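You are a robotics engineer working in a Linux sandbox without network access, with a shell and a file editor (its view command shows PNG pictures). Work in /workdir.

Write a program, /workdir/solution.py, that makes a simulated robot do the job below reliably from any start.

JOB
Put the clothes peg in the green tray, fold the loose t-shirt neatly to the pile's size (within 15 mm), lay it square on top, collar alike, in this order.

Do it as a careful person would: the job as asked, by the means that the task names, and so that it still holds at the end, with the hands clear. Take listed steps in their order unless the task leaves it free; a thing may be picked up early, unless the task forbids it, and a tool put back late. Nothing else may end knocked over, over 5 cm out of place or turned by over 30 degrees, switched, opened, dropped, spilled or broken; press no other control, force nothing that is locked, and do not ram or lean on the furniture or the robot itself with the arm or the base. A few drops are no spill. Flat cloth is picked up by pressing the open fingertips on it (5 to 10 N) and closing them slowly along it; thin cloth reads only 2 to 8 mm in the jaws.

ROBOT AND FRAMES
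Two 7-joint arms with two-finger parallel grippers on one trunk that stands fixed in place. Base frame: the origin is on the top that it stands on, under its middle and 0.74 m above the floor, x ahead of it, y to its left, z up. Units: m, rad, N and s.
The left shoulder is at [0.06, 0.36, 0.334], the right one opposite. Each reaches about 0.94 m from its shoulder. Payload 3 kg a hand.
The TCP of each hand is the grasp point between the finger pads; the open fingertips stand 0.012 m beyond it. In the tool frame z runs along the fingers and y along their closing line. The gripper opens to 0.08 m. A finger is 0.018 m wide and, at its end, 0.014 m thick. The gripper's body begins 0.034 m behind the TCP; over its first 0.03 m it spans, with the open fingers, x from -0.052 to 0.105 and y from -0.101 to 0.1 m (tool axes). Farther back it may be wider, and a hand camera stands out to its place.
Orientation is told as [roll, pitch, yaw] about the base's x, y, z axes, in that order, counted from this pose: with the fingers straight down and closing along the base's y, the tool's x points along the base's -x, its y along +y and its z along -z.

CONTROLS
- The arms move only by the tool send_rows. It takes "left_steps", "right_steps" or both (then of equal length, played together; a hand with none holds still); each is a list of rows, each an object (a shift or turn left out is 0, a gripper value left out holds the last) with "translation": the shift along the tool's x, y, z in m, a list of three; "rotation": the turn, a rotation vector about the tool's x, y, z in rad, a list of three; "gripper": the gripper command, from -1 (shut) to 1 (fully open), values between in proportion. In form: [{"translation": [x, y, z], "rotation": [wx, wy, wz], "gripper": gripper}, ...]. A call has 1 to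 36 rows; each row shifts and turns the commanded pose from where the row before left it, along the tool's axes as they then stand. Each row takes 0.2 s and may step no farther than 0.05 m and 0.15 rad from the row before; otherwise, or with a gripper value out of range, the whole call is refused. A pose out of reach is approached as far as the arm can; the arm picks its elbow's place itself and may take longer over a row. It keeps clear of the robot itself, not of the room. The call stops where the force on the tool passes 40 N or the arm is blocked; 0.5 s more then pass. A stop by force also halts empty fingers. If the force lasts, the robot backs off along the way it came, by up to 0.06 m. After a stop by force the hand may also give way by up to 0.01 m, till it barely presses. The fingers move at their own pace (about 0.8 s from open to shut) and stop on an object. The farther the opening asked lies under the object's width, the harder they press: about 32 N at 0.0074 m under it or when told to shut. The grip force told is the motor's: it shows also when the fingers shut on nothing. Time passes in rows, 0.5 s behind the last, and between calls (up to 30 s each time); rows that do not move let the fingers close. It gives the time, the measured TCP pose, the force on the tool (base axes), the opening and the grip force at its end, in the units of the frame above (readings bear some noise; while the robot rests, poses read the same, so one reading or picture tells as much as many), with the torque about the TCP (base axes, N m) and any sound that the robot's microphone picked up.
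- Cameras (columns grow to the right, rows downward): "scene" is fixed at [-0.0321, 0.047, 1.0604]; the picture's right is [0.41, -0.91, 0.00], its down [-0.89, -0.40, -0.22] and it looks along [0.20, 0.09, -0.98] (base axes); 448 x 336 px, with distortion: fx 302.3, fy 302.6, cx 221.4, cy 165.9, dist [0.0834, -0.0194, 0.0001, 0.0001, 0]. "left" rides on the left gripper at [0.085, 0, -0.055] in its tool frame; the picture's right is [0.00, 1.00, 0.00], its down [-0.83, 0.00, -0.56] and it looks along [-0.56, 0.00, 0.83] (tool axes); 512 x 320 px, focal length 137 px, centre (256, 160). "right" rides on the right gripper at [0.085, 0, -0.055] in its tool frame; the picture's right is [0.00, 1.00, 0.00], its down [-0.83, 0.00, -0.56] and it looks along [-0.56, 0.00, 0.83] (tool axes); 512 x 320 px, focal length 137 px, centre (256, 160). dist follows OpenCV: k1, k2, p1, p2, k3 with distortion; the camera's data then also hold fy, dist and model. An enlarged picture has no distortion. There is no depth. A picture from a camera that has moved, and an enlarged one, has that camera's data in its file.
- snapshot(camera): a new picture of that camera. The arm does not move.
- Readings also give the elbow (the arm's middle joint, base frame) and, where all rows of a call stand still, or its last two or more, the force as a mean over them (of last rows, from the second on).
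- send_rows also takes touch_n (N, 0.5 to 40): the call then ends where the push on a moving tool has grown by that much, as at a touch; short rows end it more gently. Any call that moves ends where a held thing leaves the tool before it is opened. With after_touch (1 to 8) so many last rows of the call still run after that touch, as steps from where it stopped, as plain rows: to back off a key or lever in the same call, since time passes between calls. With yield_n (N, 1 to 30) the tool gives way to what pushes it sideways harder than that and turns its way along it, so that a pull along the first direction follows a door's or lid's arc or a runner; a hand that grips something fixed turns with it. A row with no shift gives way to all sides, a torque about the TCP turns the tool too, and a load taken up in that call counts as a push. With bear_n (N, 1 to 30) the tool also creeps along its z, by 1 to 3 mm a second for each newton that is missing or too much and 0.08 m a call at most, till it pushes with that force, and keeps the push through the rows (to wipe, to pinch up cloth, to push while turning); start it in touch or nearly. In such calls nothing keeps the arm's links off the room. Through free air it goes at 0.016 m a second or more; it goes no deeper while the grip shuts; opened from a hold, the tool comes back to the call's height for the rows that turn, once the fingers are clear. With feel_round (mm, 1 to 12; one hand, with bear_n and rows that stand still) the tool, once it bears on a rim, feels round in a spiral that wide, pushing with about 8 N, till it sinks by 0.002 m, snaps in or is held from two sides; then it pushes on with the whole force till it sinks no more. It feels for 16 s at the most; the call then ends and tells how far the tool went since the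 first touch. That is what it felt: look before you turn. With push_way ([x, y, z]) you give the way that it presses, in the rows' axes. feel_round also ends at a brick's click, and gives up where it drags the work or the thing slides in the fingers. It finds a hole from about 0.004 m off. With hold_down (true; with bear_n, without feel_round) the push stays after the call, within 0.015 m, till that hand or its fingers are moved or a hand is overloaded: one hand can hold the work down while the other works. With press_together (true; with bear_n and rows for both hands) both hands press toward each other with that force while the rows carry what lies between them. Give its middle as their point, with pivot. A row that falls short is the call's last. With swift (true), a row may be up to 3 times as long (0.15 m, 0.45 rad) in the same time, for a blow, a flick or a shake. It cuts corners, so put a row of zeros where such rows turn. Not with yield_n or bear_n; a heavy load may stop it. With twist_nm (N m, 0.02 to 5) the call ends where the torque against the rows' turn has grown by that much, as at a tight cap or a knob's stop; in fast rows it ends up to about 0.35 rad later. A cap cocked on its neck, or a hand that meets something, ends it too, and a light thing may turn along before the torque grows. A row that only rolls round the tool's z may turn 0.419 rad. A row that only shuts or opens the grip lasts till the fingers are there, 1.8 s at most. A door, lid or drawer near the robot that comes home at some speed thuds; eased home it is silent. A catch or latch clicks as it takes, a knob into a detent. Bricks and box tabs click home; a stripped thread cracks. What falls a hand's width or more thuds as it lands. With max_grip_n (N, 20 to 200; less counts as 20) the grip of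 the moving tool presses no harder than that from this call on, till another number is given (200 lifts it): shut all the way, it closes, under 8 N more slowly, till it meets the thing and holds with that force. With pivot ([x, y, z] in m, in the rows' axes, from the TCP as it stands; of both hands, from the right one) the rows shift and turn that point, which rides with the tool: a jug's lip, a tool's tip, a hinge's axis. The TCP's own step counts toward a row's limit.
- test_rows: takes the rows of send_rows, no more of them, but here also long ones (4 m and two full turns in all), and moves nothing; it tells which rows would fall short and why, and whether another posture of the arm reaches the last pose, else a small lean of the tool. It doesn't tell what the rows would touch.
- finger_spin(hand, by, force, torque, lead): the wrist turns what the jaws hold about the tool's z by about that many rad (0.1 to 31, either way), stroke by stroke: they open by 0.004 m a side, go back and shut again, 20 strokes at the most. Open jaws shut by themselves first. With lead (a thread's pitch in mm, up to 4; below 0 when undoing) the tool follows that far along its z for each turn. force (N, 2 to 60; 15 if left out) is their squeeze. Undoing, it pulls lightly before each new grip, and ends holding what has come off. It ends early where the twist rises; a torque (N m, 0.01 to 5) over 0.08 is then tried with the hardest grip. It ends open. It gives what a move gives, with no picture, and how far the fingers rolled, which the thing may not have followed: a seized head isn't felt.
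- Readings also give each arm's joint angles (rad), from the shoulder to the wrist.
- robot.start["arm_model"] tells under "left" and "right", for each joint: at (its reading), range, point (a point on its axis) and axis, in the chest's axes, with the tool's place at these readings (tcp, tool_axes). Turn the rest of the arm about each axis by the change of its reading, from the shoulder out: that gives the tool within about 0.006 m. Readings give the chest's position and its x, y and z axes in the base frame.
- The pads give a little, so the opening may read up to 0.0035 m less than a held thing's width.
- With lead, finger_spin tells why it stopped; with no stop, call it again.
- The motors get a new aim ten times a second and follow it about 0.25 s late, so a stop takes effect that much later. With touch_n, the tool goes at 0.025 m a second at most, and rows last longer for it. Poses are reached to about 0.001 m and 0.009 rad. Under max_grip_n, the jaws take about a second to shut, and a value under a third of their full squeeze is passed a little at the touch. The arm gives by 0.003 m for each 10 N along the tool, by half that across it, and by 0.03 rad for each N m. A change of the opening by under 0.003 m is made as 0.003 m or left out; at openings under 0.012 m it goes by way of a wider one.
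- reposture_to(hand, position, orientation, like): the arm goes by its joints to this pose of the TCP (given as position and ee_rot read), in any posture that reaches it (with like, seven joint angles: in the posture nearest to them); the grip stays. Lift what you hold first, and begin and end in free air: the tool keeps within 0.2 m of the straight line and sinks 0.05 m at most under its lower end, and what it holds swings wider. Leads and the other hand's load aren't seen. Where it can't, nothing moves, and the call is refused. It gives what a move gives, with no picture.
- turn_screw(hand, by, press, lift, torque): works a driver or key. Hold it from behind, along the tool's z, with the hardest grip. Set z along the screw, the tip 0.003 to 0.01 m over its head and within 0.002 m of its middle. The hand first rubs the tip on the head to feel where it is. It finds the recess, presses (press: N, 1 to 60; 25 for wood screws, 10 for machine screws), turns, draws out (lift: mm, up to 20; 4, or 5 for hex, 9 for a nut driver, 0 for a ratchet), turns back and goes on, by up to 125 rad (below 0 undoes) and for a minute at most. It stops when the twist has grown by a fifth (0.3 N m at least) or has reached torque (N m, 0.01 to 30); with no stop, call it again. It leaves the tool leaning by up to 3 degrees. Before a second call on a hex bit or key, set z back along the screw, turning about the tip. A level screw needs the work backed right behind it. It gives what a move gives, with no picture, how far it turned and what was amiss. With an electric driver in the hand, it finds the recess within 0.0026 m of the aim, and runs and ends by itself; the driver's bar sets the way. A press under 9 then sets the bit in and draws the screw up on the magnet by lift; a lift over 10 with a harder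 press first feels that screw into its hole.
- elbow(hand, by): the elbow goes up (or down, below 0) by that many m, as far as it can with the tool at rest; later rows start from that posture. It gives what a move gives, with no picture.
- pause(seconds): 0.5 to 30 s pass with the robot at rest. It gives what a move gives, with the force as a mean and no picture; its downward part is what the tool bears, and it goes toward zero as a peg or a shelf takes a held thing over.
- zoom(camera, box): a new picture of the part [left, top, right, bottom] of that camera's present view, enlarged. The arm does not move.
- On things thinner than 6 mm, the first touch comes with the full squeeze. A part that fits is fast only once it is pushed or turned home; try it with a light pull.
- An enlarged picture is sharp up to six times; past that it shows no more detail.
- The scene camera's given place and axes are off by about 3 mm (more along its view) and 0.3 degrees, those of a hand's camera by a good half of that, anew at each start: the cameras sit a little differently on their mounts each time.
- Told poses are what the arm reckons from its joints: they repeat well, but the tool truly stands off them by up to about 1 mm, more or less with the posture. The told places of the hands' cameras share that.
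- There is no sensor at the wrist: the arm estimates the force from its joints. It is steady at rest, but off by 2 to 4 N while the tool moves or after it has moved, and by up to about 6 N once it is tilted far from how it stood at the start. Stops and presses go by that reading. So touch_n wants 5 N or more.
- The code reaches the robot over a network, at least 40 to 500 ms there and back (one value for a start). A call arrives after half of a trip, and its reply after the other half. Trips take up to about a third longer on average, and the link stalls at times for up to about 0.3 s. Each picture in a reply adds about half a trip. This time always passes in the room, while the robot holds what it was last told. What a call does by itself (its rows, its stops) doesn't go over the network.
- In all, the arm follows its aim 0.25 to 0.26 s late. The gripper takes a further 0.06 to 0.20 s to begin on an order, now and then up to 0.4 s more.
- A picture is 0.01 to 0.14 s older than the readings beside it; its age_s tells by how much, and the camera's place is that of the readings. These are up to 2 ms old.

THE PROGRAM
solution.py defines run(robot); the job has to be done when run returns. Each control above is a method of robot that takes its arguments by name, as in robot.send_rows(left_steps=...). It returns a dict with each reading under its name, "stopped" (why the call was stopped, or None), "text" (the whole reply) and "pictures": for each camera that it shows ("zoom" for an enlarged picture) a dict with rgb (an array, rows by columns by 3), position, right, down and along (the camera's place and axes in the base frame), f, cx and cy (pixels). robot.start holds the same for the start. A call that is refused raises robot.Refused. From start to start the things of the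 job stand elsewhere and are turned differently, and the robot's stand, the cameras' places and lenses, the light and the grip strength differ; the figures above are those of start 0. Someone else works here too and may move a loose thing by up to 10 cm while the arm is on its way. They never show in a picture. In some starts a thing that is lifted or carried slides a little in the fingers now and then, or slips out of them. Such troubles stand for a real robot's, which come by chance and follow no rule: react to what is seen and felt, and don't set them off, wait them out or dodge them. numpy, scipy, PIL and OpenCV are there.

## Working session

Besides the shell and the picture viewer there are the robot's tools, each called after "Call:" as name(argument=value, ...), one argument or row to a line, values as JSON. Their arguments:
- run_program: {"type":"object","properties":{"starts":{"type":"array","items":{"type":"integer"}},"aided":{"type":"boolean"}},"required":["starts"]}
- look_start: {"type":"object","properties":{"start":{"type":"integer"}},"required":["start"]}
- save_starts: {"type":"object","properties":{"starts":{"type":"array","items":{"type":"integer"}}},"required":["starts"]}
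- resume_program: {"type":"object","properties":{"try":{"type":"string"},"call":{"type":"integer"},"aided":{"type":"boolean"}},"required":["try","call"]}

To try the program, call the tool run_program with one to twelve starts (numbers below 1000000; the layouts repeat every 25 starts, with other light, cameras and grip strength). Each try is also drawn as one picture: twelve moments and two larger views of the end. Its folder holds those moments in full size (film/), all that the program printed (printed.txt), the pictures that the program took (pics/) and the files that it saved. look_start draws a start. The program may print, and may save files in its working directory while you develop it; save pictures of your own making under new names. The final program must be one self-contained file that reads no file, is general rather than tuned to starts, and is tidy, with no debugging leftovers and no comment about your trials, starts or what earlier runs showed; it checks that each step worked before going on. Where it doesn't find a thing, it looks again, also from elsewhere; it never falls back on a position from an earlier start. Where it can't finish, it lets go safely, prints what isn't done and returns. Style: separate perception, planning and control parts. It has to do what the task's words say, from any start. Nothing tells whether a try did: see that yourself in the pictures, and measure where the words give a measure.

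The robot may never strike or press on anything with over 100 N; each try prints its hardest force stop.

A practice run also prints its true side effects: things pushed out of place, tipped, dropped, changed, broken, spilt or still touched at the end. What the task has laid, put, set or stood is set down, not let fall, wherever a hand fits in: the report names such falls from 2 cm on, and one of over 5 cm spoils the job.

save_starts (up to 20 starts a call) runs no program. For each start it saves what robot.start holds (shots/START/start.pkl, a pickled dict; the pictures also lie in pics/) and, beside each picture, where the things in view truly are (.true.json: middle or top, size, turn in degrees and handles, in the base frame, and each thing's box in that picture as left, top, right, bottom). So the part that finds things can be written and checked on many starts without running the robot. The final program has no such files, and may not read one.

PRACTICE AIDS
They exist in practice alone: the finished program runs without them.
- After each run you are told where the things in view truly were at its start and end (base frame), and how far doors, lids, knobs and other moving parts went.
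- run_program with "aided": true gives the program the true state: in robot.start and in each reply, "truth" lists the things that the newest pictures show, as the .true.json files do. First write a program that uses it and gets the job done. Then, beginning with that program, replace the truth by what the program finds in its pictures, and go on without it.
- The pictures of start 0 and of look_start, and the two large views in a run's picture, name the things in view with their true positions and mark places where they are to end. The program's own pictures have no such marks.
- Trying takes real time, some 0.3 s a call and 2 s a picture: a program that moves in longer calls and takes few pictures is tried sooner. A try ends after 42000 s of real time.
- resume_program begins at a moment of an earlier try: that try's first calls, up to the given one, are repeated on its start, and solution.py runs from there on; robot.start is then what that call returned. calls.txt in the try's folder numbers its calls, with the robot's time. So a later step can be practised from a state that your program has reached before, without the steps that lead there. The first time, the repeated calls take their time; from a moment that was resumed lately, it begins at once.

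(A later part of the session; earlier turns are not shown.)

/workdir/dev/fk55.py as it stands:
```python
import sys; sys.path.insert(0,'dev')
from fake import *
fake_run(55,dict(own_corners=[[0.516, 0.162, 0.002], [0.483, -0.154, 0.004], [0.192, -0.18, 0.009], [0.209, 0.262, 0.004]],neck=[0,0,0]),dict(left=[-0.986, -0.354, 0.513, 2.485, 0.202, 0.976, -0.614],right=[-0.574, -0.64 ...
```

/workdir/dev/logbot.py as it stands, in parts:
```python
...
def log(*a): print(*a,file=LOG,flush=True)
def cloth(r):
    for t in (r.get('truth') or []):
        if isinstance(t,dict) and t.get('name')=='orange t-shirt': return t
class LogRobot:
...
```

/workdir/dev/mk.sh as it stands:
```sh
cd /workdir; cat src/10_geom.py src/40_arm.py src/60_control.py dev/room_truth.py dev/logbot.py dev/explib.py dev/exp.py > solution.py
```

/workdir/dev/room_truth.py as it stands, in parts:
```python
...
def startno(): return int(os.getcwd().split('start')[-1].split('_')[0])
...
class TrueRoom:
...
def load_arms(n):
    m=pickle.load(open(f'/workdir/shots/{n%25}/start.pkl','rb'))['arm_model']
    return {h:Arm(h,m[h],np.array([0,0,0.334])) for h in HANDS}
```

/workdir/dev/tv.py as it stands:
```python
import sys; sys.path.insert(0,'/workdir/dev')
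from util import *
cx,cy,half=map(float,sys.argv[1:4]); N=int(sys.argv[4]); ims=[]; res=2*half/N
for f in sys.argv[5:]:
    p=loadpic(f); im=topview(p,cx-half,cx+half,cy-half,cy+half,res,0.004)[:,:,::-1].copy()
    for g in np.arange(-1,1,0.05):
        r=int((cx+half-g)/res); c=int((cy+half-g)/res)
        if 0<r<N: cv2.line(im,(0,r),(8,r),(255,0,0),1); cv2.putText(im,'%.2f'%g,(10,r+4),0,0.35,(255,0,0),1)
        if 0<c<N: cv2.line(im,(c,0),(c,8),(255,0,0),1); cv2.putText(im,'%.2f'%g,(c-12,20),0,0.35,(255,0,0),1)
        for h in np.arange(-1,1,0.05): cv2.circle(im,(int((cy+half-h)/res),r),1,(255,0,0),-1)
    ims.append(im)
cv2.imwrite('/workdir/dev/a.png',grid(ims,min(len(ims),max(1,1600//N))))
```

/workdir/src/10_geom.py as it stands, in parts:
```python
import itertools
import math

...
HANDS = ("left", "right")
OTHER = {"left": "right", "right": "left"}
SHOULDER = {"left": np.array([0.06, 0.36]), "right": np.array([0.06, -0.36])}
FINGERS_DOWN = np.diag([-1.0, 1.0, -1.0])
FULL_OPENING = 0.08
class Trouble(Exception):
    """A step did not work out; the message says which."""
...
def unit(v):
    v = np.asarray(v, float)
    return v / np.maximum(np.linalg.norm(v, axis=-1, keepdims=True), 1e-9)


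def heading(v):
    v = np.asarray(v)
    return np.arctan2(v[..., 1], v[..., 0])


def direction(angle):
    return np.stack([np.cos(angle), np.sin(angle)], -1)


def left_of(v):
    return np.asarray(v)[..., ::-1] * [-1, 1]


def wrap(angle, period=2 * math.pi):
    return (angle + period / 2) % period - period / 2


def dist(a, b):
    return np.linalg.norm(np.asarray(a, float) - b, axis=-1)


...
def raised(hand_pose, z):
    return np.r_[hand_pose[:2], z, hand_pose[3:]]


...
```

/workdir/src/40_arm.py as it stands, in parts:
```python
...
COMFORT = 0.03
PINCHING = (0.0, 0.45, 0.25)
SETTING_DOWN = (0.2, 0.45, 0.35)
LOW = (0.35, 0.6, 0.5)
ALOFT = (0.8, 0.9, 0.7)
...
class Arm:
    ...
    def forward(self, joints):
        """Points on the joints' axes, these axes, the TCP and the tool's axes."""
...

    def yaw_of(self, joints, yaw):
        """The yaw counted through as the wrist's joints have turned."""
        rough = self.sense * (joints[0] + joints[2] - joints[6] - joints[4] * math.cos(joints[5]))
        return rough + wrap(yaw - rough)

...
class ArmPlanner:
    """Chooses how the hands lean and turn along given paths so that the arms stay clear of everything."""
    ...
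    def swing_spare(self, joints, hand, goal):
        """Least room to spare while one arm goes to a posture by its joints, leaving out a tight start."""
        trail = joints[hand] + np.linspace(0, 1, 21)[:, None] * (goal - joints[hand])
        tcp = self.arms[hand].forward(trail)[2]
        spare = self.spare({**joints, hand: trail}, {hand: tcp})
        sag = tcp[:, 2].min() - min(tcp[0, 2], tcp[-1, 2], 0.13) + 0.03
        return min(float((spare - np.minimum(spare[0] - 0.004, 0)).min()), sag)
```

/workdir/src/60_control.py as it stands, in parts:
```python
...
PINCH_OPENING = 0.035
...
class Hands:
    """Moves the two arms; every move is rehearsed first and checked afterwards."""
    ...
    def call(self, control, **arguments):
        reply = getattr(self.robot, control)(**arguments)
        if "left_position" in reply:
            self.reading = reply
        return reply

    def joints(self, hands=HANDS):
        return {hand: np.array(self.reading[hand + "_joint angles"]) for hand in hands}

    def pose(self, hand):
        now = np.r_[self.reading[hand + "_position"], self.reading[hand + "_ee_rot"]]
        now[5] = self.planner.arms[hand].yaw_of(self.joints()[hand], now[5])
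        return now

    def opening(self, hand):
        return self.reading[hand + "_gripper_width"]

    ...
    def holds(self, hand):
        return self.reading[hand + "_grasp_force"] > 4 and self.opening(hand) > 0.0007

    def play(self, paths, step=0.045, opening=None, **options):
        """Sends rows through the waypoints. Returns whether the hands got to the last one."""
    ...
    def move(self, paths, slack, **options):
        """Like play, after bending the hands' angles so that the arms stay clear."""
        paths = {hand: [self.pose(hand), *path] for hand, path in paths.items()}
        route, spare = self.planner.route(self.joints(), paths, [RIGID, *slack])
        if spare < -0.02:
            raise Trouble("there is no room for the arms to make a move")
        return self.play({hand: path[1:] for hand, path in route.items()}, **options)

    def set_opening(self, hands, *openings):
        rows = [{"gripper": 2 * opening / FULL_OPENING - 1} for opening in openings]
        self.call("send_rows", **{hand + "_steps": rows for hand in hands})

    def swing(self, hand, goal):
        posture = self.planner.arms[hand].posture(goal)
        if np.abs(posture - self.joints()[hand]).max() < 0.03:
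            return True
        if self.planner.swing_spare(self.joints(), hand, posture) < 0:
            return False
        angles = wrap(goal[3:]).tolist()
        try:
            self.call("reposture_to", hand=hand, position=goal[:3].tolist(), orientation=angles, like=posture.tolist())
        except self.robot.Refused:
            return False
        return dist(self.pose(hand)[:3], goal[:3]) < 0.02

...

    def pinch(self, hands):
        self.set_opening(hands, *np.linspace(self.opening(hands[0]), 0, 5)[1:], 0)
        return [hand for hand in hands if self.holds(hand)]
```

```bash
cd /workdir; python - <<'E'
s=open('src/10_geom.py').read()
s=s.replace("import itertools\n","import heapq\nimport itertools\n")
open('src/10_geom.py','w').write(s)
s=open('src/40_arm.py').read()
s=s.replace('''    def yaw_of(self, joints, yaw):''','''    def pose_at(self, joints):
        _, _, tcp, tool = self.forward(joints)
        angles = Rotation.from_matrix(tool @ FINGERS_DOWN).as_euler("xyz")
        return np.r_[tcp, angles[:2], self.yaw_of(joints, angles[2])]

    def yaw_of(self, joints, yaw):''')
s+='''
    def park(self, hand, spot):
        """A posture that keeps the arm clear of the room and away from a spot on the table."""
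        bearings = np.linspace(-2.2, 2.2, 23)
        poses = np.array([pose(SHOULDER[hand] + r * direction(b), 0.3, b) for b in bearings for r in (0.42, 0.52)])
        postures = self.arms[hand].posture(poses)
        spare = self.spare({hand: postures}, {hand: poses[:, :3]}).min(-1)
        outwards = -self.arms[hand].sense * wrap(poses[:, 5] - heading(spot - SHOULDER[hand]))
        return postures[np.argmax(40 * np.minimum(spare, COMFORT) - np.abs(outwards - 1.45))]

    def detours(self, hand, posture):
        """Postures higher than this one and swung away from the other arm."""
        arm = self.arms[hand]
        at = arm.pose_at(posture)
        bearing, reach = heading(at[:2] - arm.shoulder), np.clip(dist(at[:2], arm.shoulder), 0.4, 0.6)
        poses = np.array([pose(arm.shoulder + reach * direction(bearing - arm.sense * swing), 0.3,
                               bearing - arm.sense * swing + 0.7 * (at[5] - bearing)) for swing in (0.0, 0.5, 1.0)])
        postures = arm.posture(poses)
        return list(postures[self.spare({hand: postures}, {hand: poses[:, :3]}).min(-1) > 0])

    def transit(self, joints, goals, barred):
        """The shortest series of one-arm swings (hand, posture) to the goals; an arm without a goal stays."""
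        stops = {hand: [joints[hand]] for hand in HANDS}
        for hand, goal in goals.items():
            if np.abs(goal - joints[hand]).max() > 0.03:
                stops[hand].append(goal)
        end = tuple(len(stops[hand]) - 1 for hand in HANDS)
        for hand in goals:
            stops[hand] += [detour for stop in stops[hand] for detour in self.detours(hand, stop)]
        postures = lambda state: {hand: stops[hand][i] for hand, i in zip(HANDS, state)}
        queue, reached = [(0.0, (0, 0), ())], set()
        while queue:
            cost, state, moves = heapq.heappop(queue)
            if state in reached:
                continue
            if moves:
                before, hand = moves[-1]
                goal = postures(state)[hand]
                if any(hand == h and np.abs(np.r_[before_q - np.r_[tuple(postures(before).values())], q - goal]).max() < 0.1
                       for h, before_q, q in barred) or self.swing_spare(postures(before), hand, goal) < 0:
                    continue
            reached.add(state)
            if state == end:
                states = [before for before, _ in moves[1:]] + [state]
                return [(hand, postures(after)[hand]) for (_, hand), after in zip(moves, states)]
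            for side, hand in enumerate(HANDS):
                for i, stop in enumerate(stops[hand]):
                    after = (i, state[1]) if side == 0 else (state[0], i)
                    if after not in reached:
                        length = 1 + 0.2 * np.abs(stop - stops[hand][state[side]]).max()
                        heapq.heappush(queue, (cost + length, after, moves + ((state, hand),)))
        raise Trouble("the arms found no free way")
'''
open('src/40_arm.py','w').write(s)
s=open('src/60_control.py').read()
a=s.index("    def swing(self"); b=s.index("    def pinch(self")
s=s[:a]+'''    def swing(self, hand, posture):
        goal = self.planner.arms[hand].pose_at(posture)
        try:
            self.call("reposture_to", hand=hand, position=goal[:3].tolist(), orientation=wrap(goal[3:]).tolist(),
                      like=posture.tolist())
        except self.robot.Refused:
            return False
        return np.abs(self.joints()[hand] - posture).max() < 0.5 and dist(self.pose(hand)[:3], goal[:3]) < 0.02

    def go_to(self, goals):
        """Brings the arms into the given postures through free air, by another way where one is refused."""
        barred = []
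        while len(barred) < 10:
            for hand, posture in self.planner.transit(self.joints(), goals, barred):
                before = np.concatenate(list(self.joints().values()))
                if not self.swing(hand, posture):
                    barred.append((hand, before, posture))
                    break
            else:
                return
        raise Trouble("the arms found no free way")

'''+s[b:]
open('src/60_control.py','w').write(s)
E
cat > dev/explib.py <<'E'


def setup(robot):
    robot=LogRobot(robot); n=startno()
    return robot,Hands(robot,ArmPlanner(load_arms(n),TrueRoom(n)))
def rise(H,hs=HANDS,z=0.14,**k):
    hs=[h for h in hs if H.pose(h)[2]<z-0.03]
    if hs: H.play({h:[raised(H.pose(h),z)] for h in hs},**k)
def look(H,c):
    rise(H); P=H.planner; c=np.array(c)
    H.go_to({'left':P.park('left',c),'right':P.arms['right'].posture(pose(c+0.03*direction(0.6),0.46,0.6,pitch=0.25))})
    H.call('zoom',camera='right',box=[112,10,400,190])
    return cloth(H.call('snapshot',camera='right'))
def full(paths,slack):
    return {h:[raised(p[0],0.13),*p,raised(p[-1],max(0.12,p[-1][2]+0.08))] for h,p in paths.items()},[LOW,*slack,LOW]
def op(H,paths,slack,step=0.035,opening=PINCH_OPENING,release=0.035,hold=False,cuts=(),bear=None):
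    paths,slack=full(paths,slack); P=H.planner; hs=list(paths)
    idle={h:P.park(h,paths[hs[0]][1][:2]) for h in HANDS if h not in paths}
    route,spare=P.route(idle,paths,slack); log('route spare',round(spare,3))
    rise(H); H.go_to({**idle,**{h:P.arms[h].posture(route[h][0]) for h in hs}})
    for h in hs: route[h][:,5]+=2*math.pi*round((H.pose(h)[5]-route[h][0,5])/2/math.pi)
    H.play({h:[raised(route[h][1],route[h][1,2]+0.035)] for h in hs},opening=opening); H.play({h:[route[h][1]] for h in hs},step=0.015)
    if bear: H.call('send_rows',**{h+'_steps':[{'gripper':2*w/0.08-1} for w in np.linspace(opening,0,6)[[0,0,1,2,3,4,5,5]]] for h in hs},bear_n=bear)
    else: log('held',H.pinch(hs))
    b=[2,*[c+1 for c in cuts],len(slack)-1]
    for i,j in zip(b,b[1:]):
        ok=H.move({h:route[h][i:j] for h in hs},slack[i:j],step=step); log('ok',ok)
        if not ok: raise Trouble('short')
        if j<len(slack)-1: H.call('snapshot',camera='scene')
        H.call('snapshot',camera=hs[0])
    if not hold: H.set_opening(hs,release); H.play({h:[route[h][-1]] for h in hs})
def op2(H,a,b,slack,**k):
    o=[{'left':a,'right':b},{'left':b,'right':a}]; s=[H.planner.route({},*full(p,slack))[1] for p in o]; log('assign',s)
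    op(H,o[int(np.argmax(s))],slack,**k)
def fold_path(g,p0,n,yaw,k=0.0,zend=0.028,hs=0.85,zp=0.015):
    d=(np.array(g)-p0)@n; foot=g-d*n; e=d-k
    return [pose(g,zp,yaw),pose(foot+0.7*d*n,0.015+0.6*d*hs+0.005,yaw),pose(foot,0.022+d*hs,yaw),pose(foot-0.7*e*n,0.022+0.55*d*hs,yaw),pose(foot-e*n,zend,yaw)]
FOLD=[PINCHING,LOW,LOW,LOW,SETTING_DOWN]
E
sh dev/mk.sh; python dev/fk55.py | cut -c1-60 | tr '\n' ';'
```

```text
assign [0.031567508851399056, 0.022197440961520615];route spare 0.031;#1 reposture_to right cpu 1.2 real 0.0s t=None stop=None;#2 reposture_to left cpu 0.0 real 0.0s t=None stop=None;#3 send_rows 2 cpu 0.0 real 0.0s t=None stop=None;#4 send_rows 3 cpu 0.0 real 0.0s t=None stop=None;#5 send_rows 5 cpu 0.0 real 0.0s t=None stop=None;held ['left', 'right'];#6 send_rows 13 cpu 0.0 real 0.0s t=None stop=None;ok True;#7 snapshot left cpu 0.0 real 0.0s t=None stop=None;#8 send_rows 1 cpu 0.0 real 0.0s t=None stop=None;#9 send_rows 3 cpu 0.0 real 0.0s t=None stop=None;#10 reposture_to left cpu 0.1 real 0.0s t=None stop=None;#11 reposture_to right cpu 0.0 real 0.0s t=None stop=None;#12 zoom right cpu 0.0 real 0.0s t=None stop=None;#13 snapshot right cpu 0.0 real 0.0s t=None stop=None;assign [0.01993962459863968, 0.015585334484239738];route spare 0.024;#14 reposture_to right cpu 1.1 real 0.0s t=None stop=None;#15 reposture_to left cpu 0.0 real 0.0s t=None stop=None;#16 send_rows 4 cpu 0.0 real 0.0s t=None stop=None;#17 send_rows 3 cpu 0.0 real 0.0s t=None stop=None;#18 send_rows 5 cpu 0.0 real 0.0s t=None stop=None;held ['left', 'right'];#19 send_rows 13 cpu 0.0 real 0.0s t=None stop=None;ok True;#20 snapshot left cpu 0.0 real 0.0s t=None stop=None;#21 send_rows 1 cpu 0.0 real 0.0s t=None stop=None;#22 send_rows 3 cpu 0.0 real 0.0s t=None stop=None;#23 reposture_to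 left cpu 0.0 real 0.0s t=None stop=None;#24 reposture_to right cpu 0.0 real 0.0s t=None stop=None;#25 zoom right cpu 0.0 real 0.0s t=None stop=None;#26 snapshot right cpu 0.0 real 0.0s t=None stop=None;;
```

Call:
resume_program(
  try="014_start55",
  call=32,
  aided=true,
)

```text
start 55: the program ran to its end; ended at 153 s after 26 calls; force stops 0; side effects: none; picture: runs/015_start55/film.png
truly, at the start (base frame, m): clothes peg middle [0.226, -0.018, 0.007], turned -17.0 degrees; green tray top [0.161, 0.589, 0.004], turned -179.0 degrees; orange t-shirt middle [0.403, 0.226, 0.022], its own corners (two of the hem, then the upper outer ends) [[0.438, 0.27, 0.003], [0.402, 0.219, 0.002], [0.346, 0.267, 0.001], [0.494, 0.143, 0.002]], the middle of its top edge [0.378, 0.174, 0.002], 22% lying open; folded orange t-shirt middle [0.473, 0.506, 0.031], turned 91.0 degrees; folded orange t-shirt middle [0.462, 0.514, 0.01], turned 88.0 degrees; green tray middle [0.161, 0.589, 0.014], turned 91.0 degrees
truly, at the end (base frame, m): clothes peg middle [0.205, 0.007, 0.007], turned -9.0 degrees; green tray top [0.161, 0.589, 0.004], turned -179.0 degrees; orange t-shirt middle [0.394, 0.026, 0.01], its own corners (two of the hem, then the upper outer ends) [[0.606, 0.052, 0.025], [0.609, -0.011, 0.019], [0.339, 0.003, 0.02], [0.316, 0.052, 0.019]], the middle of its top edge [0.198, 0.017, 0.015], 47% lying open; folded orange t-shirt middle [0.473, 0.506, 0.031], turned 91.0 degrees; folded orange t-shirt middle [0.462, 0.514, 0.01], turned 88.0 degrees; green tray middle [0.161, 0.589, 0.014], turned 91.0 degrees
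```

```bash
cd /workdir; R=runs/015_start55; grep -v -e cloth $R/log.txt | cut -c1-120 | grep -A2 -e 'send_rows 5 ' -e REFUS -e TEXT; grep cloth $R/log.txt | uniq | cut -c1-170;  python dev/tv.py 0.39 0.02 0.28 700 $R/pics/*zoom.png
```

```text
#5 send_rows 5 cpu 0.0 real 26.3s t=98.2 stop=None
    left p=[0.5793, 0.1691, 0.0152] rot=[0.0, -0.091, 3.142] F=[-0.1, -0.3, 2.4] w=0.0023 g=40.9 J=[0.311, 0.614, 0.035,
    right p=[0.3199, 0.2127, 0.0173] rot=[0.005, -0.145, 0.012] F=[0.0, -1.7, 6.1] w=0.0025 g=41.0 J=[1.121, 0.73, 0.03,
--
#18 send_rows 5 cpu 0.0 real 109.3s t=135.1 stop=None
    left p=[0.5843, -0.1255, 0.0161] rot=[-0.002, 0.019, -1.546] F=[-1.4, 1.3, 2.2] w=0.0023 g=40.6 J=[0.719, 0.962, 0.0
    right p=[0.3255, -0.1712, 0.0165] rot=[0.0, 0.06, 1.443] F=[-0.9, 1.6, 3.2] w=0.0058 g=4.8 J=[0.59, 0.3, -0.077, 2.8
    cloth [[0.602, 0.178, 0.002], [0.61, -0.135, 0.008], [0.319, -0.165, 0.003], [0.314, 0.176, 0.008]] neck [0.192, 0.018, 0.015] open 0.93 top 0.031
    cloth [[0.611, 0.177, 0.002], [0.61, -0.135, 0.008], [0.319, -0.165, 0.003], [0.314, 0.178, 0.001]] neck [0.192, 0.018, 0.015] open 0.93 top 0.031
    cloth [[0.606, 0.183, 0.009], [0.61, -0.133, 0.008], [0.32, -0.165, 0.004], [0.314, 0.189, 0.001]] neck [0.194, 0.022, 0.014] open 0.93 top 0.03
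    cloth [[0.608, 0.074, 0.023], [0.61, -0.133, 0.008], [0.32, -0.165, 0.004], [0.315, 0.044, 0.018]] neck [0.193, 0.021, 0.014] open 0.7 top 0.034
    cloth [[0.606, 0.067, 0.03], [0.61, -0.134, 0.008], [0.32, -0.165, 0.004], [0.314, 0.049, 0.019]] neck [0.193, 0.021, 0.014] open 0.71 top 0.035
    cloth [[0.605, 0.053, 0.025], [0.61, -0.134, 0.008], [0.32, -0.165, 0.004], [0.314, 0.048, 0.019]] neck [0.193, 0.021, 0.014] open 0.71 top 0.04
    cloth [[0.605, 0.052, 0.025], [0.616, -0.136, 0.002], [0.32, -0.165, 0.0], [0.314, 0.048, 0.019]] neck [0.193, 0.021, 0.014] open 0.72 top 0.04
    cloth [[0.605, 0.051, 0.025], [0.604, -0.137, 0.002], [0.325, -0.165, 0.0], [0.315, 0.047, 0.019]] neck [0.195, 0.018, 0.015] open 0.71 top 0.04
    cloth [[0.606, 0.052, 0.025], [0.604, -0.036, 0.014], [0.335, 0.015, 0.01], [0.318, 0.05, 0.017]] neck [0.197, 0.016, 0.015] open 0.47 top 0.045
    cloth [[0.606, 0.052, 0.025], [0.608, -0.035, 0.011], [0.334, 0.014, 0.013], [0.317, 0.05, 0.018]] neck [0.198, 0.017, 0.015] open 0.46 top 0.039
    cloth [[0.606, 0.052, 0.025], [0.609, -0.011, 0.019], [0.339, 0.003, 0.02], [0.316, 0.052, 0.019]] neck [0.198, 0.017, 0.015] open 0.47 top 0.045
```

View /workdir/dev/a.png

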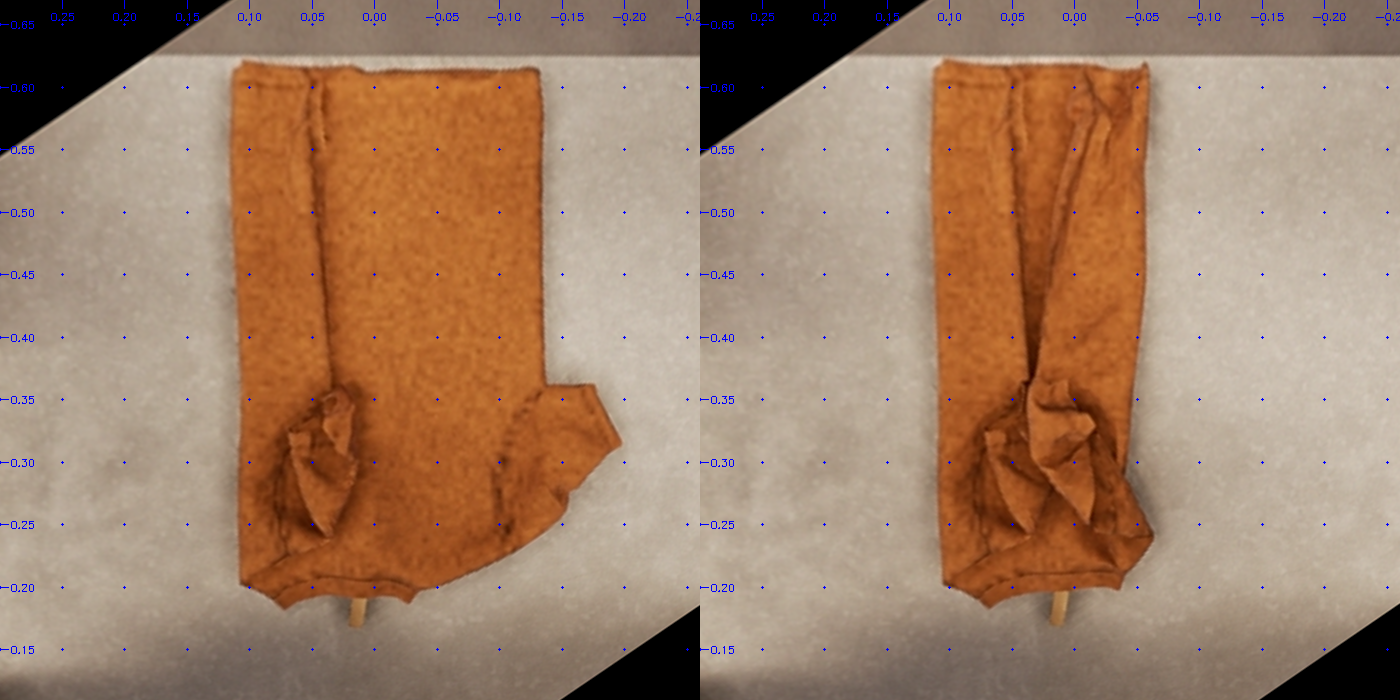

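```bash
cd /workdir; grep '^#' runs/015_start55/log.txt | cut -c1-70
cat > dev/exp.py <<'E'
def run(robot):
    robot,H=setup(robot)
    t=cloth(H.call('snapshot',camera='scene')); oc=np.array(t['own_corners'])[:,:2]
    hl,hr=(oc[0],oc[1]) if oc[0,1]>oc[1,1] else (oc[1],oc[0])
    u=unit(hl-hr); n=left_of(u)
    gl,gr=hl-0.017*u+0.013*n,hr+0.017*u+0.013*n
    y=heading(u); h=dist(gl,gr)/2-0.002
    pts=[(0.50,0.25),(0.52,0.47),(0.62,0.47),(0.61,0.43),(0.25,0.10),(0.165,0.025)]
    op(H,{'left':[pose(gl,0.015,y)]+[pose((x,h+0.02),z,1.57) for x,z in pts],'right':[pose(gr,0.015,y)]+[pose((x,-h+0.02),z,1.57) for x,z in pts]},[PINCHING,ALOFT,ALOFT,ALOFT,ALOFT,LOW,SETTING_DOWN],cuts=[4],opening=0.025,release=0.025,step=0.04)
    look(H,(0.38,0.02))
E
sh dev/mk.sh; python dev/fk55.py | grep -v '^#'
```

```text
#1 reposture_to right cpu 1.1 real 3.1s t=88.2 stop=None
#2 reposture_to left cpu 0.0 real 3.9s t=92.8 stop=None
#3 send_rows 2 cpu 0.0 real 1.3s t=94.4 stop=None
#4 send_rows 3 cpu 0.0 real 5.6s t=95.7 stop=None
#5 send_rows 5 cpu 0.0 real 26.3s t=98.2 stop=None
#6 send_rows 13 cpu 0.0 real 47.6s t=101.5 stop=None
#7 snapshot left cpu 0.0 real 4.4s t=None stop=None
#8 send_rows 1 cpu 0.0 real 93.9s t=107.5 stop=None
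#9 send_rows 3 cpu 0.0 real 18.3s t=108.9 stop=None
#10 reposture_to left cpu 0.1 real 8.8s t=113.2 stop=None
#11 reposture_to right cpu 0.0 real 2.3s t=115.9 stop=None
#12 zoom right cpu 0.0 real 0.6s t=None stop=None
#13 snapshot right cpu 0.0 real 0.7s t=None stop=None
#14 reposture_to right cpu 1.3 real 2.8s t=120.5 stop=None
#15 reposture_to left cpu 0.0 real 2.8s t=124.3 stop=None
#16 send_rows 4 cpu 0.0 real 1.5s t=126.6 stop=None
#17 send_rows 3 cpu 0.0 real 15.3s t=128.1 stop=None
#18 send_rows 5 cpu 0.0 real 109.3s t=135.1 stop=None
#19 send_rows 13 cpu 0.0 real 65.4s t=138.4 stop=None
#20 snapshot left cpu 0.0 real 6.0s t=None stop=None
#21 send_rows 1 cpu 0.0 real 161.4s t=144.8 stop=None
#22 send_rows 3 cpu 0.0 real 22.5s t=146.1 stop=None
#23 reposture_to left cpu 0.0 real 10.5s t=149.6 stop=None
#24 reposture_to right cpu 0.0 real 1.8s t=152.2 stop=None
#25 zoom right cpu 0.0 real 0.7s t=None stop=None
#26 snapshot right cpu 0.0 real 0.6s t=None stop=None
route spare 0.007
held ['left', 'right']
ok True
ok True
```

Call:
resume_program(
  try="014_start55",
  call=32,
  aided=true,
)

```text
start 55: the program ran to its end; ended at 115 s after 17 calls; force stops 0; side effects: none; picture: runs/016_start55/film.png
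truly, at the start (base frame, m): clothes peg middle [0.226, -0.018, 0.007], turned -17.0 degrees; green tray top [0.161, 0.589, 0.004], turned -179.0 degrees; orange t-shirt middle [0.403, 0.226, 0.022], its own corners (two of the hem, then the upper outer ends) [[0.438, 0.27, 0.003], [0.402, 0.219, 0.002], [0.346, 0.267, 0.001], [0.494, 0.143, 0.002]], the middle of its top edge [0.378, 0.174, 0.002], 22% lying open; folded orange t-shirt middle [0.473, 0.506, 0.031], turned 91.0 degrees; folded orange t-shirt middle [0.462, 0.514, 0.01], turned 88.0 degrees; green tray middle [0.161, 0.589, 0.014], turned 91.0 degrees
truly, at the end (base frame, m): green tray top [0.161, 0.589, 0.004], turned -179.0 degrees; orange t-shirt middle [0.351, 0.025, 0.005], its own corners (two of the hem, then the upper outer ends) [[0.165, 0.18, 0.008], [0.181, -0.128, 0.013], [0.473, -0.204, 0.005], [0.444, 0.249, 0.007]], the middle of its top edge [0.546, 0.029, 0.002], 91% lying open; folded orange t-shirt middle [0.473, 0.506, 0.031], turned 91.0 degrees; folded orange t-shirt middle [0.462, 0.514, 0.01], turned 88.0 degrees; green tray middle [0.161, 0.589, 0.014], turned 91.0 degrees
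```

```bash
cd /workdir; R=runs/016_start55; grep -v -e cloth $R/log.txt | cut -c1-120 | grep -A2 -e 'send_rows 5 ' -e REFUS -e TEXT; grep cloth $R/log.txt | uniq | cut -c1-170;  python dev/tv.py 0.39 0.02 0.28 700 $R/pics/*zoom.png
```

```text
#6 send_rows 5 cpu 0.0 real 35.9s t=95.9 stop=None
    left p=[0.589, 0.16, 0.0158] rot=[-0.005, 0.131, -1.466] F=[-1.1, 0.1, 3.7] w=0.0022 g=39.4 J=[0.393, 0.634, -0.019,
    right p=[0.5959, -0.1177, 0.0158] rot=[0.002, 0.103, 1.557] F=[-0.6, 1.3, 4.8] w=0.0029 g=41.2 J=[0.414, 0.672, 0.01
    cloth [[0.602, 0.178, 0.002], [0.61, -0.135, 0.008], [0.319, -0.165, 0.003], [0.314, 0.176, 0.008]] neck [0.192, 0.018, 0.015] open 0.93 top 0.031
    cloth [[0.605, 0.178, 0.001], [0.612, -0.138, 0.002], [0.319, -0.165, 0.003], [0.314, 0.176, 0.008]] neck [0.192, 0.018, 0.015] open 0.93 top 0.031
    cloth [[0.588, 0.177, 0.001], [0.605, -0.135, 0.002], [0.326, -0.166, 0.003], [0.318, 0.176, 0.008]] neck [0.198, 0.016, 0.016] open 0.91 top 0.031
    cloth [[0.62, 0.168, 0.449], [0.627, -0.133, 0.449], [0.681, -0.138, 0.141], [0.689, 0.158, 0.149]] neck [0.639, 0.015, 0.056] open 0.15 top 0.468
    cloth [[0.158, 0.175, 0.014], [0.178, -0.132, 0.012], [0.473, -0.204, 0.005], [0.444, 0.249, 0.007]] neck [0.546, 0.029, 0.002] open 0.91 top 0.026
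    cloth [[0.167, 0.179, 0.009], [0.181, -0.129, 0.009], [0.473, -0.204, 0.005], [0.444, 0.249, 0.007]] neck [0.546, 0.029, 0.002] open 0.91 top 0.026
    cloth [[0.165, 0.18, 0.008], [0.181, -0.128, 0.013], [0.473, -0.204, 0.005], [0.444, 0.249, 0.007]] neck [0.546, 0.029, 0.002] open 0.91 top 0.026
```

View /workdir/dev/a.png

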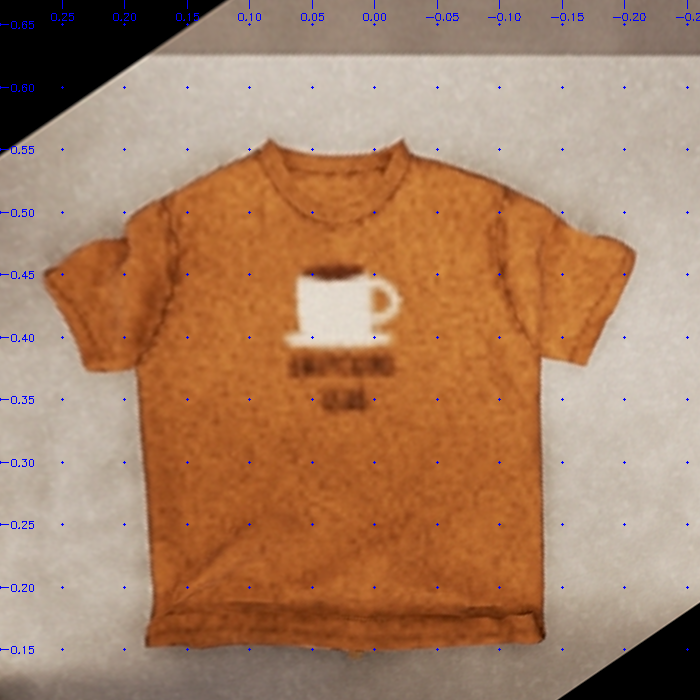

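```bash
cd /workdir; grep '^#' runs/016_start55/log.txt | cut -c1-70 | sed -n 6,14p; tail -4 runs/015_start55/calls.txt
python - <<'E'
s=open('src/60_control.py').read()
a=s.index("    def pinch(self")
s=s[:a]+'''    def pinch(self, hands):
        """Closes the fingers slowly along the cloth. Returns the hands that got hold of it."""
        openings = np.linspace(self.opening(hands[0]), 0, 5)[1:]
        rows = [{"translation": [0, 0, 1e-4], "gripper": 2 * opening / FULL_OPENING - 1} for opening in openings]
        self.call("send_rows", **{hand + "_steps": rows + [{"gripper": -1}] for hand in hands})
        return [hand for hand in hands if self.holds(hand)]
'''
open('src/60_control.py','w').write(s)
s=open('dev/explib.py').read()
s=s.replace("        H.call('snapshot',camera=hs[0])\n","")
open('dev/explib.py','w').write(s)
E
cat > dev/exp.py <<'E'
def run(robot):
    robot,H=setup(robot); A=np.array
    n=A([1,0.]); p0=A([0.412,0])
    op(H,{'left':fold_path(A([0.603,0.088]),p0,n,1.57,zend=0.05,hs=0.8),'right':fold_path(A([0.603,-0.037]),p0,n,1.57,zend=0.05,hs=0.8)},FOLD,opening=0.025,release=0.025,step=0.035)
    look(H,(0.33,0.02))
E
sh dev/mk.sh; python dev/fk55.py | grep -v '^#'
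```

```text
#6 send_rows 5 cpu 0.0 real 35.9s t=95.9 stop=None
#7 send_rows 16 cpu 0.0 real 57.1s t=99.8 stop=None
#8 snapshot scene cpu 0.0 real 2.4s t=None stop=None
#9 snapshot left cpu 0.0 real 4.1s t=None stop=None
#10 send_rows 20 cpu 0.3 real 68.6s t=105.6 stop=None
#11 snapshot left cpu 0.0 real 3.8s t=None stop=None
#12 send_rows 1 cpu 0.0 real 15.9s t=107.2 stop=None
#13 send_rows 3 cpu 0.0 real 14.8s t=108.5 stop=None
#14 reposture_to left cpu 0.0 real 2.5s t=111.6 stop=None
55 149.6 s reposture_to
56 152.2 s reposture_to
57 152.3 s zoom
58 152.6 s snapshot
route spare 0.013
held ['left', 'right']
ok True
```

Call:
resume_program(
  try="015_start55",
  call=56,
  aided=true,
)

```text
start 55: the program crashed; ended at 172 s after 20 calls; force stops 0; side effects: none; picture: runs/017_start55/film.png
truly, at the start (base frame, m): clothes peg middle [0.226, -0.018, 0.007], turned -17.0 degrees; green tray top [0.161, 0.589, 0.004], turned -179.0 degrees; orange t-shirt middle [0.403, 0.226, 0.022], its own corners (two of the hem, then the upper outer ends) [[0.438, 0.27, 0.003], [0.402, 0.219, 0.002], [0.346, 0.267, 0.001], [0.494, 0.143, 0.002]], the middle of its top edge [0.378, 0.174, 0.002], 22% lying open; folded orange t-shirt middle [0.473, 0.506, 0.031], turned 91.0 degrees; folded orange t-shirt middle [0.462, 0.514, 0.01], turned 88.0 degrees; green tray middle [0.161, 0.589, 0.014], turned 91.0 degrees
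truly, at the end (base frame, m): clothes peg middle [0.205, 0.007, 0.007], turned -9.0 degrees; orange t-shirt middle [0.394, 0.026, 0.01], its own corners (two of the hem, then the upper outer ends) [[0.606, 0.052, 0.025], [0.609, -0.011, 0.019], [0.339, 0.003, 0.02], [0.316, 0.052, 0.019]], the middle of its top edge [0.198, 0.017, 0.015], 47% lying open; folded orange t-shirt middle [0.473, 0.506, 0.031], turned 91.0 degrees; folded orange t-shirt middle [0.462, 0.514, 0.01], turned 88.0 degrees
Traceback (most recent call last):
  File "solution.py", line 515, in run
    op(H,{'left':fold_path(A([0.603,0.088]),p0,n,1.57,zend=0.05,hs=0.8),'right':fold_path(A([0.603,-0.037]),p0,n,1.57,zend=0.05,hs=0.8)},FOLD,opening=0.025,release=0.025,step=0.035)
    ~~^^^^^^^^^^^^^^^^^^^^^^^^^^^^^^^^^^^^^^^^^^^^^^^^^^^^^^^^^^^^^^^^^^^^^^^^^^^^^^^^^^^^^^^^^^^^^^^^^^^^^^^^^^^^^^^^^^^^^^^^^^^^^^^^^^^^^^^^^^^^^^^^^^^^^^^^^^^^^^^^^^^^^^^^^^^^^^^
  File "solution.py", line 494, in op
    rise(H); H.go_to({**idle,**{h:P.arms[h].posture(route[h][0]) for h in hs}})
             ~~~~~~~^^^^^^^^^^^^^^^^^^^^^^^^^^^^^^^^^^^^^^^^^^^^^^^^^^^^^^^^^^^
  File "solution.py", line 419, in go_to
    raise Trouble("the arms found no free way")
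<run_path>.Trouble: the arms found no free way
```

```bash
cd /workdir; R=runs/017_start55; grep -v -e cloth $R/log.txt | cut -c1-120 | grep -A2 -e 'send_rows 5 ' -e REFUS -e TEXT; grep '^#' $R/log.txt | cut -c1-70; grep cloth $R/log.txt | uniq | cut -c1-170;  python dev/tv.py 0.33 0.02 0.2 600 $R/pics/*zoom.png
```

```text
#2 reposture_to REFUSED it found no way there; nothing moved
#3 reposture_to left cpu 0.0 real 1.8s t=158.3 stop=None
    left p=[0.6598, 0.3816, 0.3002] rot=[0.002, -0.002, -0.506] F=[0.1, 1.3, 0.0] w=0.0254 g=0.0 J=[-0.052, 0.183, 0.017
#4 reposture_to REFUSED it found no way there; nothing moved
#5 reposture_to left cpu 0.0 real 0.8s t=159.7 stop=None
    left p=[0.6598, 0.3821, 0.3001] rot=[0.002, -0.002, -0.339] F=[-1.5, 0.0, -1.1] w=0.0254 g=0.1 J=[-0.04, 0.183, 0.00
#6 reposture_to REFUSED it found no way there; nothing moved
#7 reposture_to left cpu 0.0 real 0.9s t=160.9 stop=None
    left p=[0.6593, 0.3815, 0.2999] rot=[0.002, -0.002, -0.225] F=[-1.1, 1.4, -0.1] w=0.0254 g=0.0 J=[-0.031, 0.182, -0.
#8 reposture_to REFUSED it found no way there; nothing moved
#9 reposture_to left cpu 0.0 real 1.4s t=162.8 stop=None
    left p=[0.5958, 0.0905, 0.2994] rot=[0.005, -0.003, -1.012] F=[0.2, 0.3, -1.8] w=0.0254 g=0.1 J=[0.464, 0.182, 0.002
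#10 reposture_to REFUSED it found no way there; nothing moved
#11 reposture_to left cpu 0.0 real 1.0s t=164.1 stop=None
    left p=[0.5956, 0.0912, 0.2995] rot=[-0.002, -0.002, -0.848] F=[-1.3, 0.9, -1.0] w=0.0254 g=0.0 J=[0.471, 0.182, -0.
#12 reposture_to REFUSED it found no way there; nothing moved
#13 reposture_to left cpu 0.0 real 0.8s t=165.4 stop=None
    left p=[0.5956, 0.0913, 0.2996] rot=[-0.002, -0.002, -0.733] F=[-0.4, -0.3, -1.2] w=0.0254 g=0.1 J=[0.478, 0.182, -0
#14 reposture_to REFUSED it found no way there; nothing moved
#15 reposture_to left cpu 0.0 real 2.6s t=168.8 stop=None
    left p=[0.5763, 0.6658, 0.2999] rot=[0.003, -0.004, -0.005] F=[-0.5, 1.9, -0.2] w=0.0254 g=0.0 J=[-0.513, 0.182, -0.
#16 reposture_to REFUSED it found no way there; nothing moved
#17 reposture_to left cpu 0.0 real 1.3s t=170.9 stop=None
    left p=[0.5759, 0.6666, 0.2999] rot=[0.003, -0.004, 0.154] F=[0.6, -1.1, -0.5] w=0.0254 g=0.1 J=[-0.501, 0.183, -0.0
#18 reposture_to REFUSED it found no way there; nothing moved
#19 reposture_to left cpu 0.0 real 0.8s t=172.2 stop=None
    left p=[0.5756, 0.6673, 0.2998] rot=[0.003, -0.004, 0.267] F=[-0.3, 0.0, -0.7] w=0.0254 g=0.0 J=[-0.492, 0.182, -0.0
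#20 reposture_to REFUSED it found no way there; nothing moved
#1 reposture_to right cpu 0.6 real 2.2s t=155.5 stop=None
#2 reposture_to REFUSED it found no way there; nothing moved
#3 reposture_to left cpu 0.0 real 1.8s t=158.3 stop=None
#4 reposture_to REFUSED it found no way there; nothing moved
#5 reposture_to left cpu 0.0 real 0.8s t=159.7 stop=None
#6 reposture_to REFUSED it found no way there; nothing moved
#7 reposture_to left cpu 0.0 real 0.9s t=160.9 stop=None
#8 reposture_to REFUSED it found no way there; nothing moved
#9 reposture_to left cpu 0.0 real 1.4s t=162.8 stop=None
#10 reposture_to REFUSED it found no way there; nothing moved
#11 reposture_to left cpu 0.0 real 1.0s t=164.1 stop=None
#12 reposture_to REFUSED it found no way there; nothing moved
#13 reposture_to left cpu 0.0 real 0.8s t=165.4 stop=None
#14 reposture_to REFUSED it found no way there; nothing moved
#15 reposture_to left cpu 0.0 real 2.6s t=168.8 stop=None
#16 reposture_to REFUSED it found no way there; nothing moved
#17 reposture_to left cpu 0.0 real 1.3s t=170.9 stop=None
#18 reposture_to REFUSED it found no way there; nothing moved
#19 reposture_to left cpu 0.0 real 0.8s t=172.2 stop=None
#20 reposture_to REFUSED it found no way there; nothing movedTraceback (most recent call last):
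  File "/workdir/dev/tv.py", line 5, in <module>
    p=loadpic(f); im=topview(p,cx-half,cx+half,cy-half,cy+half,res,0.004)[:,:,::-1].copy()
  File "/workdir/dev/util.py", line 18, in loadpic
    p=json.load(open(path.replace('.png','.json'))); p['rgb']=cv2.imread(path)[:,:,::-1].copy(); return p
                ~~~~^^^^^^^^^^^^^^^^^^^^^^^^^^^^^^
FileNotFoundError: [Errno 2] No such file or directory: 'runs/017_start55/pics/*zoom.json'
```

View /workdir/dev/a.png

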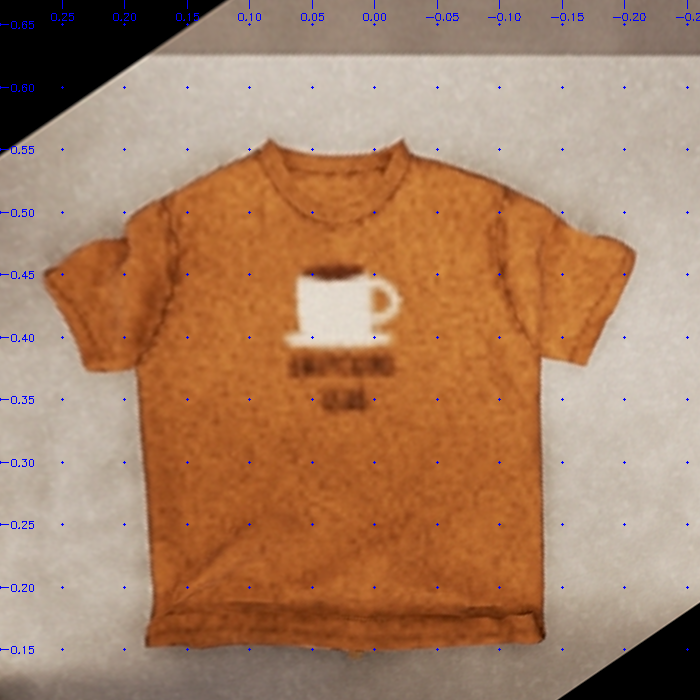

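```bash
cd /workdir; python - <<'E'
s=open('dev/explib.py').read()
a=s.index("def full("); b=s.index("def op(H")
s=s[:a]+'''def full(paths,slack):
    out={}
    for h,p in paths.items():
        a,b=raised(p[0],p[0][2]+0.115),raised(p[-1],p[-1][2]+0.1)
        if len(paths)==2:
            for w,i in ((a,0),(b,-1)):
                d=p[i][:2]-paths[OTHER[h]][i][:2]; w[:2]+=unit(d)*max(0,0.26-np.linalg.norm(d))/2
        out[h]=[a,*p,b]
    return out,[LOW,*slack,LOW]
'''+s[b:]
s=s.replace("    H.play({h:[raised(route[h][1],route[h][1,2]+0.035)] for h in hs},opening=opening); H.play({h:[route[h][1]] for h in hs},step=0.015)\n","    if not (H.play({h:[raised(route[h][1],route[h][1,2]+0.04)] for h in hs},opening=opening) and H.play({h:[route[h][1]] for h in hs},step=0.015)): raise Trouble('approach')\n")
s=s.replace("H.play({h:[route[h][-1]] for h in hs})","H.play({h:[raised(H.pose(h),H.pose(h)[2]+0.04),route[h][-1]] for h in hs})")
open('dev/explib.py','w').write(s)
E
sh dev/mk.sh; python dev/fk55.py | grep -v '^#'; rm dev/a.png
```

```text
route spare 0.003
held ['left', 'right']
ok True
```

Call:
resume_program(
  try="015_start55",
  call=56,
  aided=true,
)

```text
start 55: the program crashed; ended at 174 s after 8 calls; force stops 0; side effects: none; picture: runs/018_start55/film.png
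truly, at the start (base frame, m): clothes peg middle [0.226, -0.018, 0.007], turned -17.0 degrees; green tray top [0.161, 0.589, 0.004], turned -179.0 degrees; orange t-shirt middle [0.403, 0.226, 0.022], its own corners (two of the hem, then the upper outer ends) [[0.438, 0.27, 0.003], [0.402, 0.219, 0.002], [0.346, 0.267, 0.001], [0.494, 0.143, 0.002]], the middle of its top edge [0.378, 0.174, 0.002], 22% lying open; folded orange t-shirt middle [0.473, 0.506, 0.031], turned 91.0 degrees; folded orange t-shirt middle [0.462, 0.514, 0.01], turned 88.0 degrees; green tray middle [0.161, 0.589, 0.014], turned 91.0 degrees
truly, at the end (base frame, m): clothes peg middle [0.205, 0.007, 0.007], turned -9.0 degrees; green tray top [0.161, 0.589, 0.004], turned -179.0 degrees; orange t-shirt middle [0.312, 0.024, 0.017], its own corners (two of the hem, then the upper outer ends) [[0.207, 0.047, 0.008], [0.21, -0.007, 0.026], [0.334, -0.003, 0.02], [0.316, 0.055, 0.017]], the middle of its top edge [0.201, 0.019, 0.015], 25% lying open; folded orange t-shirt middle [0.473, 0.506, 0.031], turned 91.0 degrees
Traceback (most recent call last):
  File "solution.py", line 523, in run
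    look(H,(0.33,0.02))
    ~~~~^^^^^^^^^^^^^^^
  File "solution.py", line 485, in look
    H.go_to({'left':P.park('left',c),'right':P.arms['right'].posture(pose(c+0.03*direction(0.6),0.46,0.6,pitch=0.25))})
    ~~~~~~~^^^^^^^^^^^^^^^^^^^^^^^^^^^^^^^^^^^^^^^^^^^^^^^^^^^^^^^^^^^^^^^^^^^^^^^^^^^^^^^^^^^^^^^^^^^^^^^^^^^^^^^^^^^^
  File "solution.py", line 412, in go_to
    for hand, posture in self.planner.transit(self.joints(), goals, barred):
                         ~~~~~~~~~~~~~~~~~~~~^^^^^^^^^^^^^^^^^^^^^^^^^^^^^^
  File "solution.py", line 329, in transit
    raise Trouble("the arms found no free way")
<run_path>.Trouble: the arms found no free way
```

```bash
cd /workdir; R=runs/018_start55; grep -v -e cloth $R/log.txt | cut -c1-320 | grep -A2 -e 'send_rows 5 ' -e REFUS -e TEXT; grep '^#' $R/log.txt | cut -c1-70; grep cloth $R/log.txt | uniq | cut -c1-170;  python dev/tv.py 0.33 0.02 0.2 600 $R/pics/*zoom.png
```

```text
#5 send_rows 5 cpu 0.0 real 37.3s t=164.9 stop=None
    left p=[0.6039, 0.0875, 0.0176] rot=[0.002, -0.142, -1.543] F=[0.2, 0.2, 4.4] w=0.0018 g=37.2 J=[0.176, 0.71, 0.26, 1.998, -0.101, 0.396, -1.079]
    right p=[0.6035, -0.0361, 0.0172] rot=[-0.005, -0.167, 1.454] F=[-0.6, -0.2, 3.0] w=0.002 g=40.8 J=[0.429, 0.731, 0.099, 1.925, 0.175, 0.391, -1.11]
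#1 reposture_to left cpu 0.5 real 2.9s t=156.4 stop=None
#2 reposture_to right cpu 0.0 real 1.8s t=159.1 stop=None
#3 send_rows 3 cpu 0.0 real 1.7s t=161.2 stop=None
#4 send_rows 3 cpu 0.0 real 15.2s t=162.4 stop=None
#5 send_rows 5 cpu 0.0 real 37.3s t=164.9 stop=None
#6 send_rows 17 cpu 0.4 real 57.3s t=170.0 stop=None
#7 send_rows 1 cpu 0.0 real 14.7s t=171.3 stop=None
#8 send_rows 6 cpu 0.0 real 24.2s t=174.0 stop=None
    cloth [[0.606, 0.052, 0.025], [0.609, -0.011, 0.019], [0.339, 0.003, 0.02], [0.316, 0.052, 0.019]] neck [0.198, 0.017, 0.015] open 0.47 top 0.045
    cloth [[0.607, 0.053, 0.023], [0.61, -0.013, 0.015], [0.339, 0.003, 0.02], [0.316, 0.052, 0.019]] neck [0.198, 0.017, 0.015] open 0.47 top 0.045
    cloth [[0.613, 0.049, 0.022], [0.609, -0.012, 0.022], [0.344, 0.001, 0.02], [0.322, 0.052, 0.019]] neck [0.201, 0.02, 0.014] open 0.47 top 0.045
    cloth [[0.219, 0.05, 0.052], [0.215, -0.008, 0.05], [0.332, -0.004, 0.022], [0.314, 0.055, 0.017]] neck [0.201, 0.02, 0.015] open 0.24 top 0.066
    cloth [[0.207, 0.048, 0.026], [0.212, -0.009, 0.033], [0.334, -0.003, 0.02], [0.316, 0.055, 0.017]] neck [0.201, 0.019, 0.015] open 0.25 top 0.064
    cloth [[0.207, 0.047, 0.008], [0.21, -0.007, 0.026], [0.334, -0.003, 0.02], [0.316, 0.055, 0.017]] neck [0.201, 0.019, 0.015] open 0.25 top 0.058Traceback (most recent call last):
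  File "/workdir/dev/tv.py", line 5, in <module>
    p=loadpic(f); im=topview(p,cx-half,cx+half,cy-half,cy+half,res,0.004)[:,:,::-1].copy()
  File "/workdir/dev/util.py", line 18, in loadpic
    p=json.load(open(path.replace('.png','.json'))); p['rgb']=cv2.imread(path)[:,:,::-1].copy(); return p
                ~~~~^^^^^^^^^^^^^^^^^^^^^^^^^^^^^^
FileNotFoundError: [Errno 2] No such file or directory: 'runs/018_start55/pics/*zoom.json'
```

View /workdir/dev/a.png

```text
The path /workdir/dev/a.png does not exist. Please provide a valid path.
```

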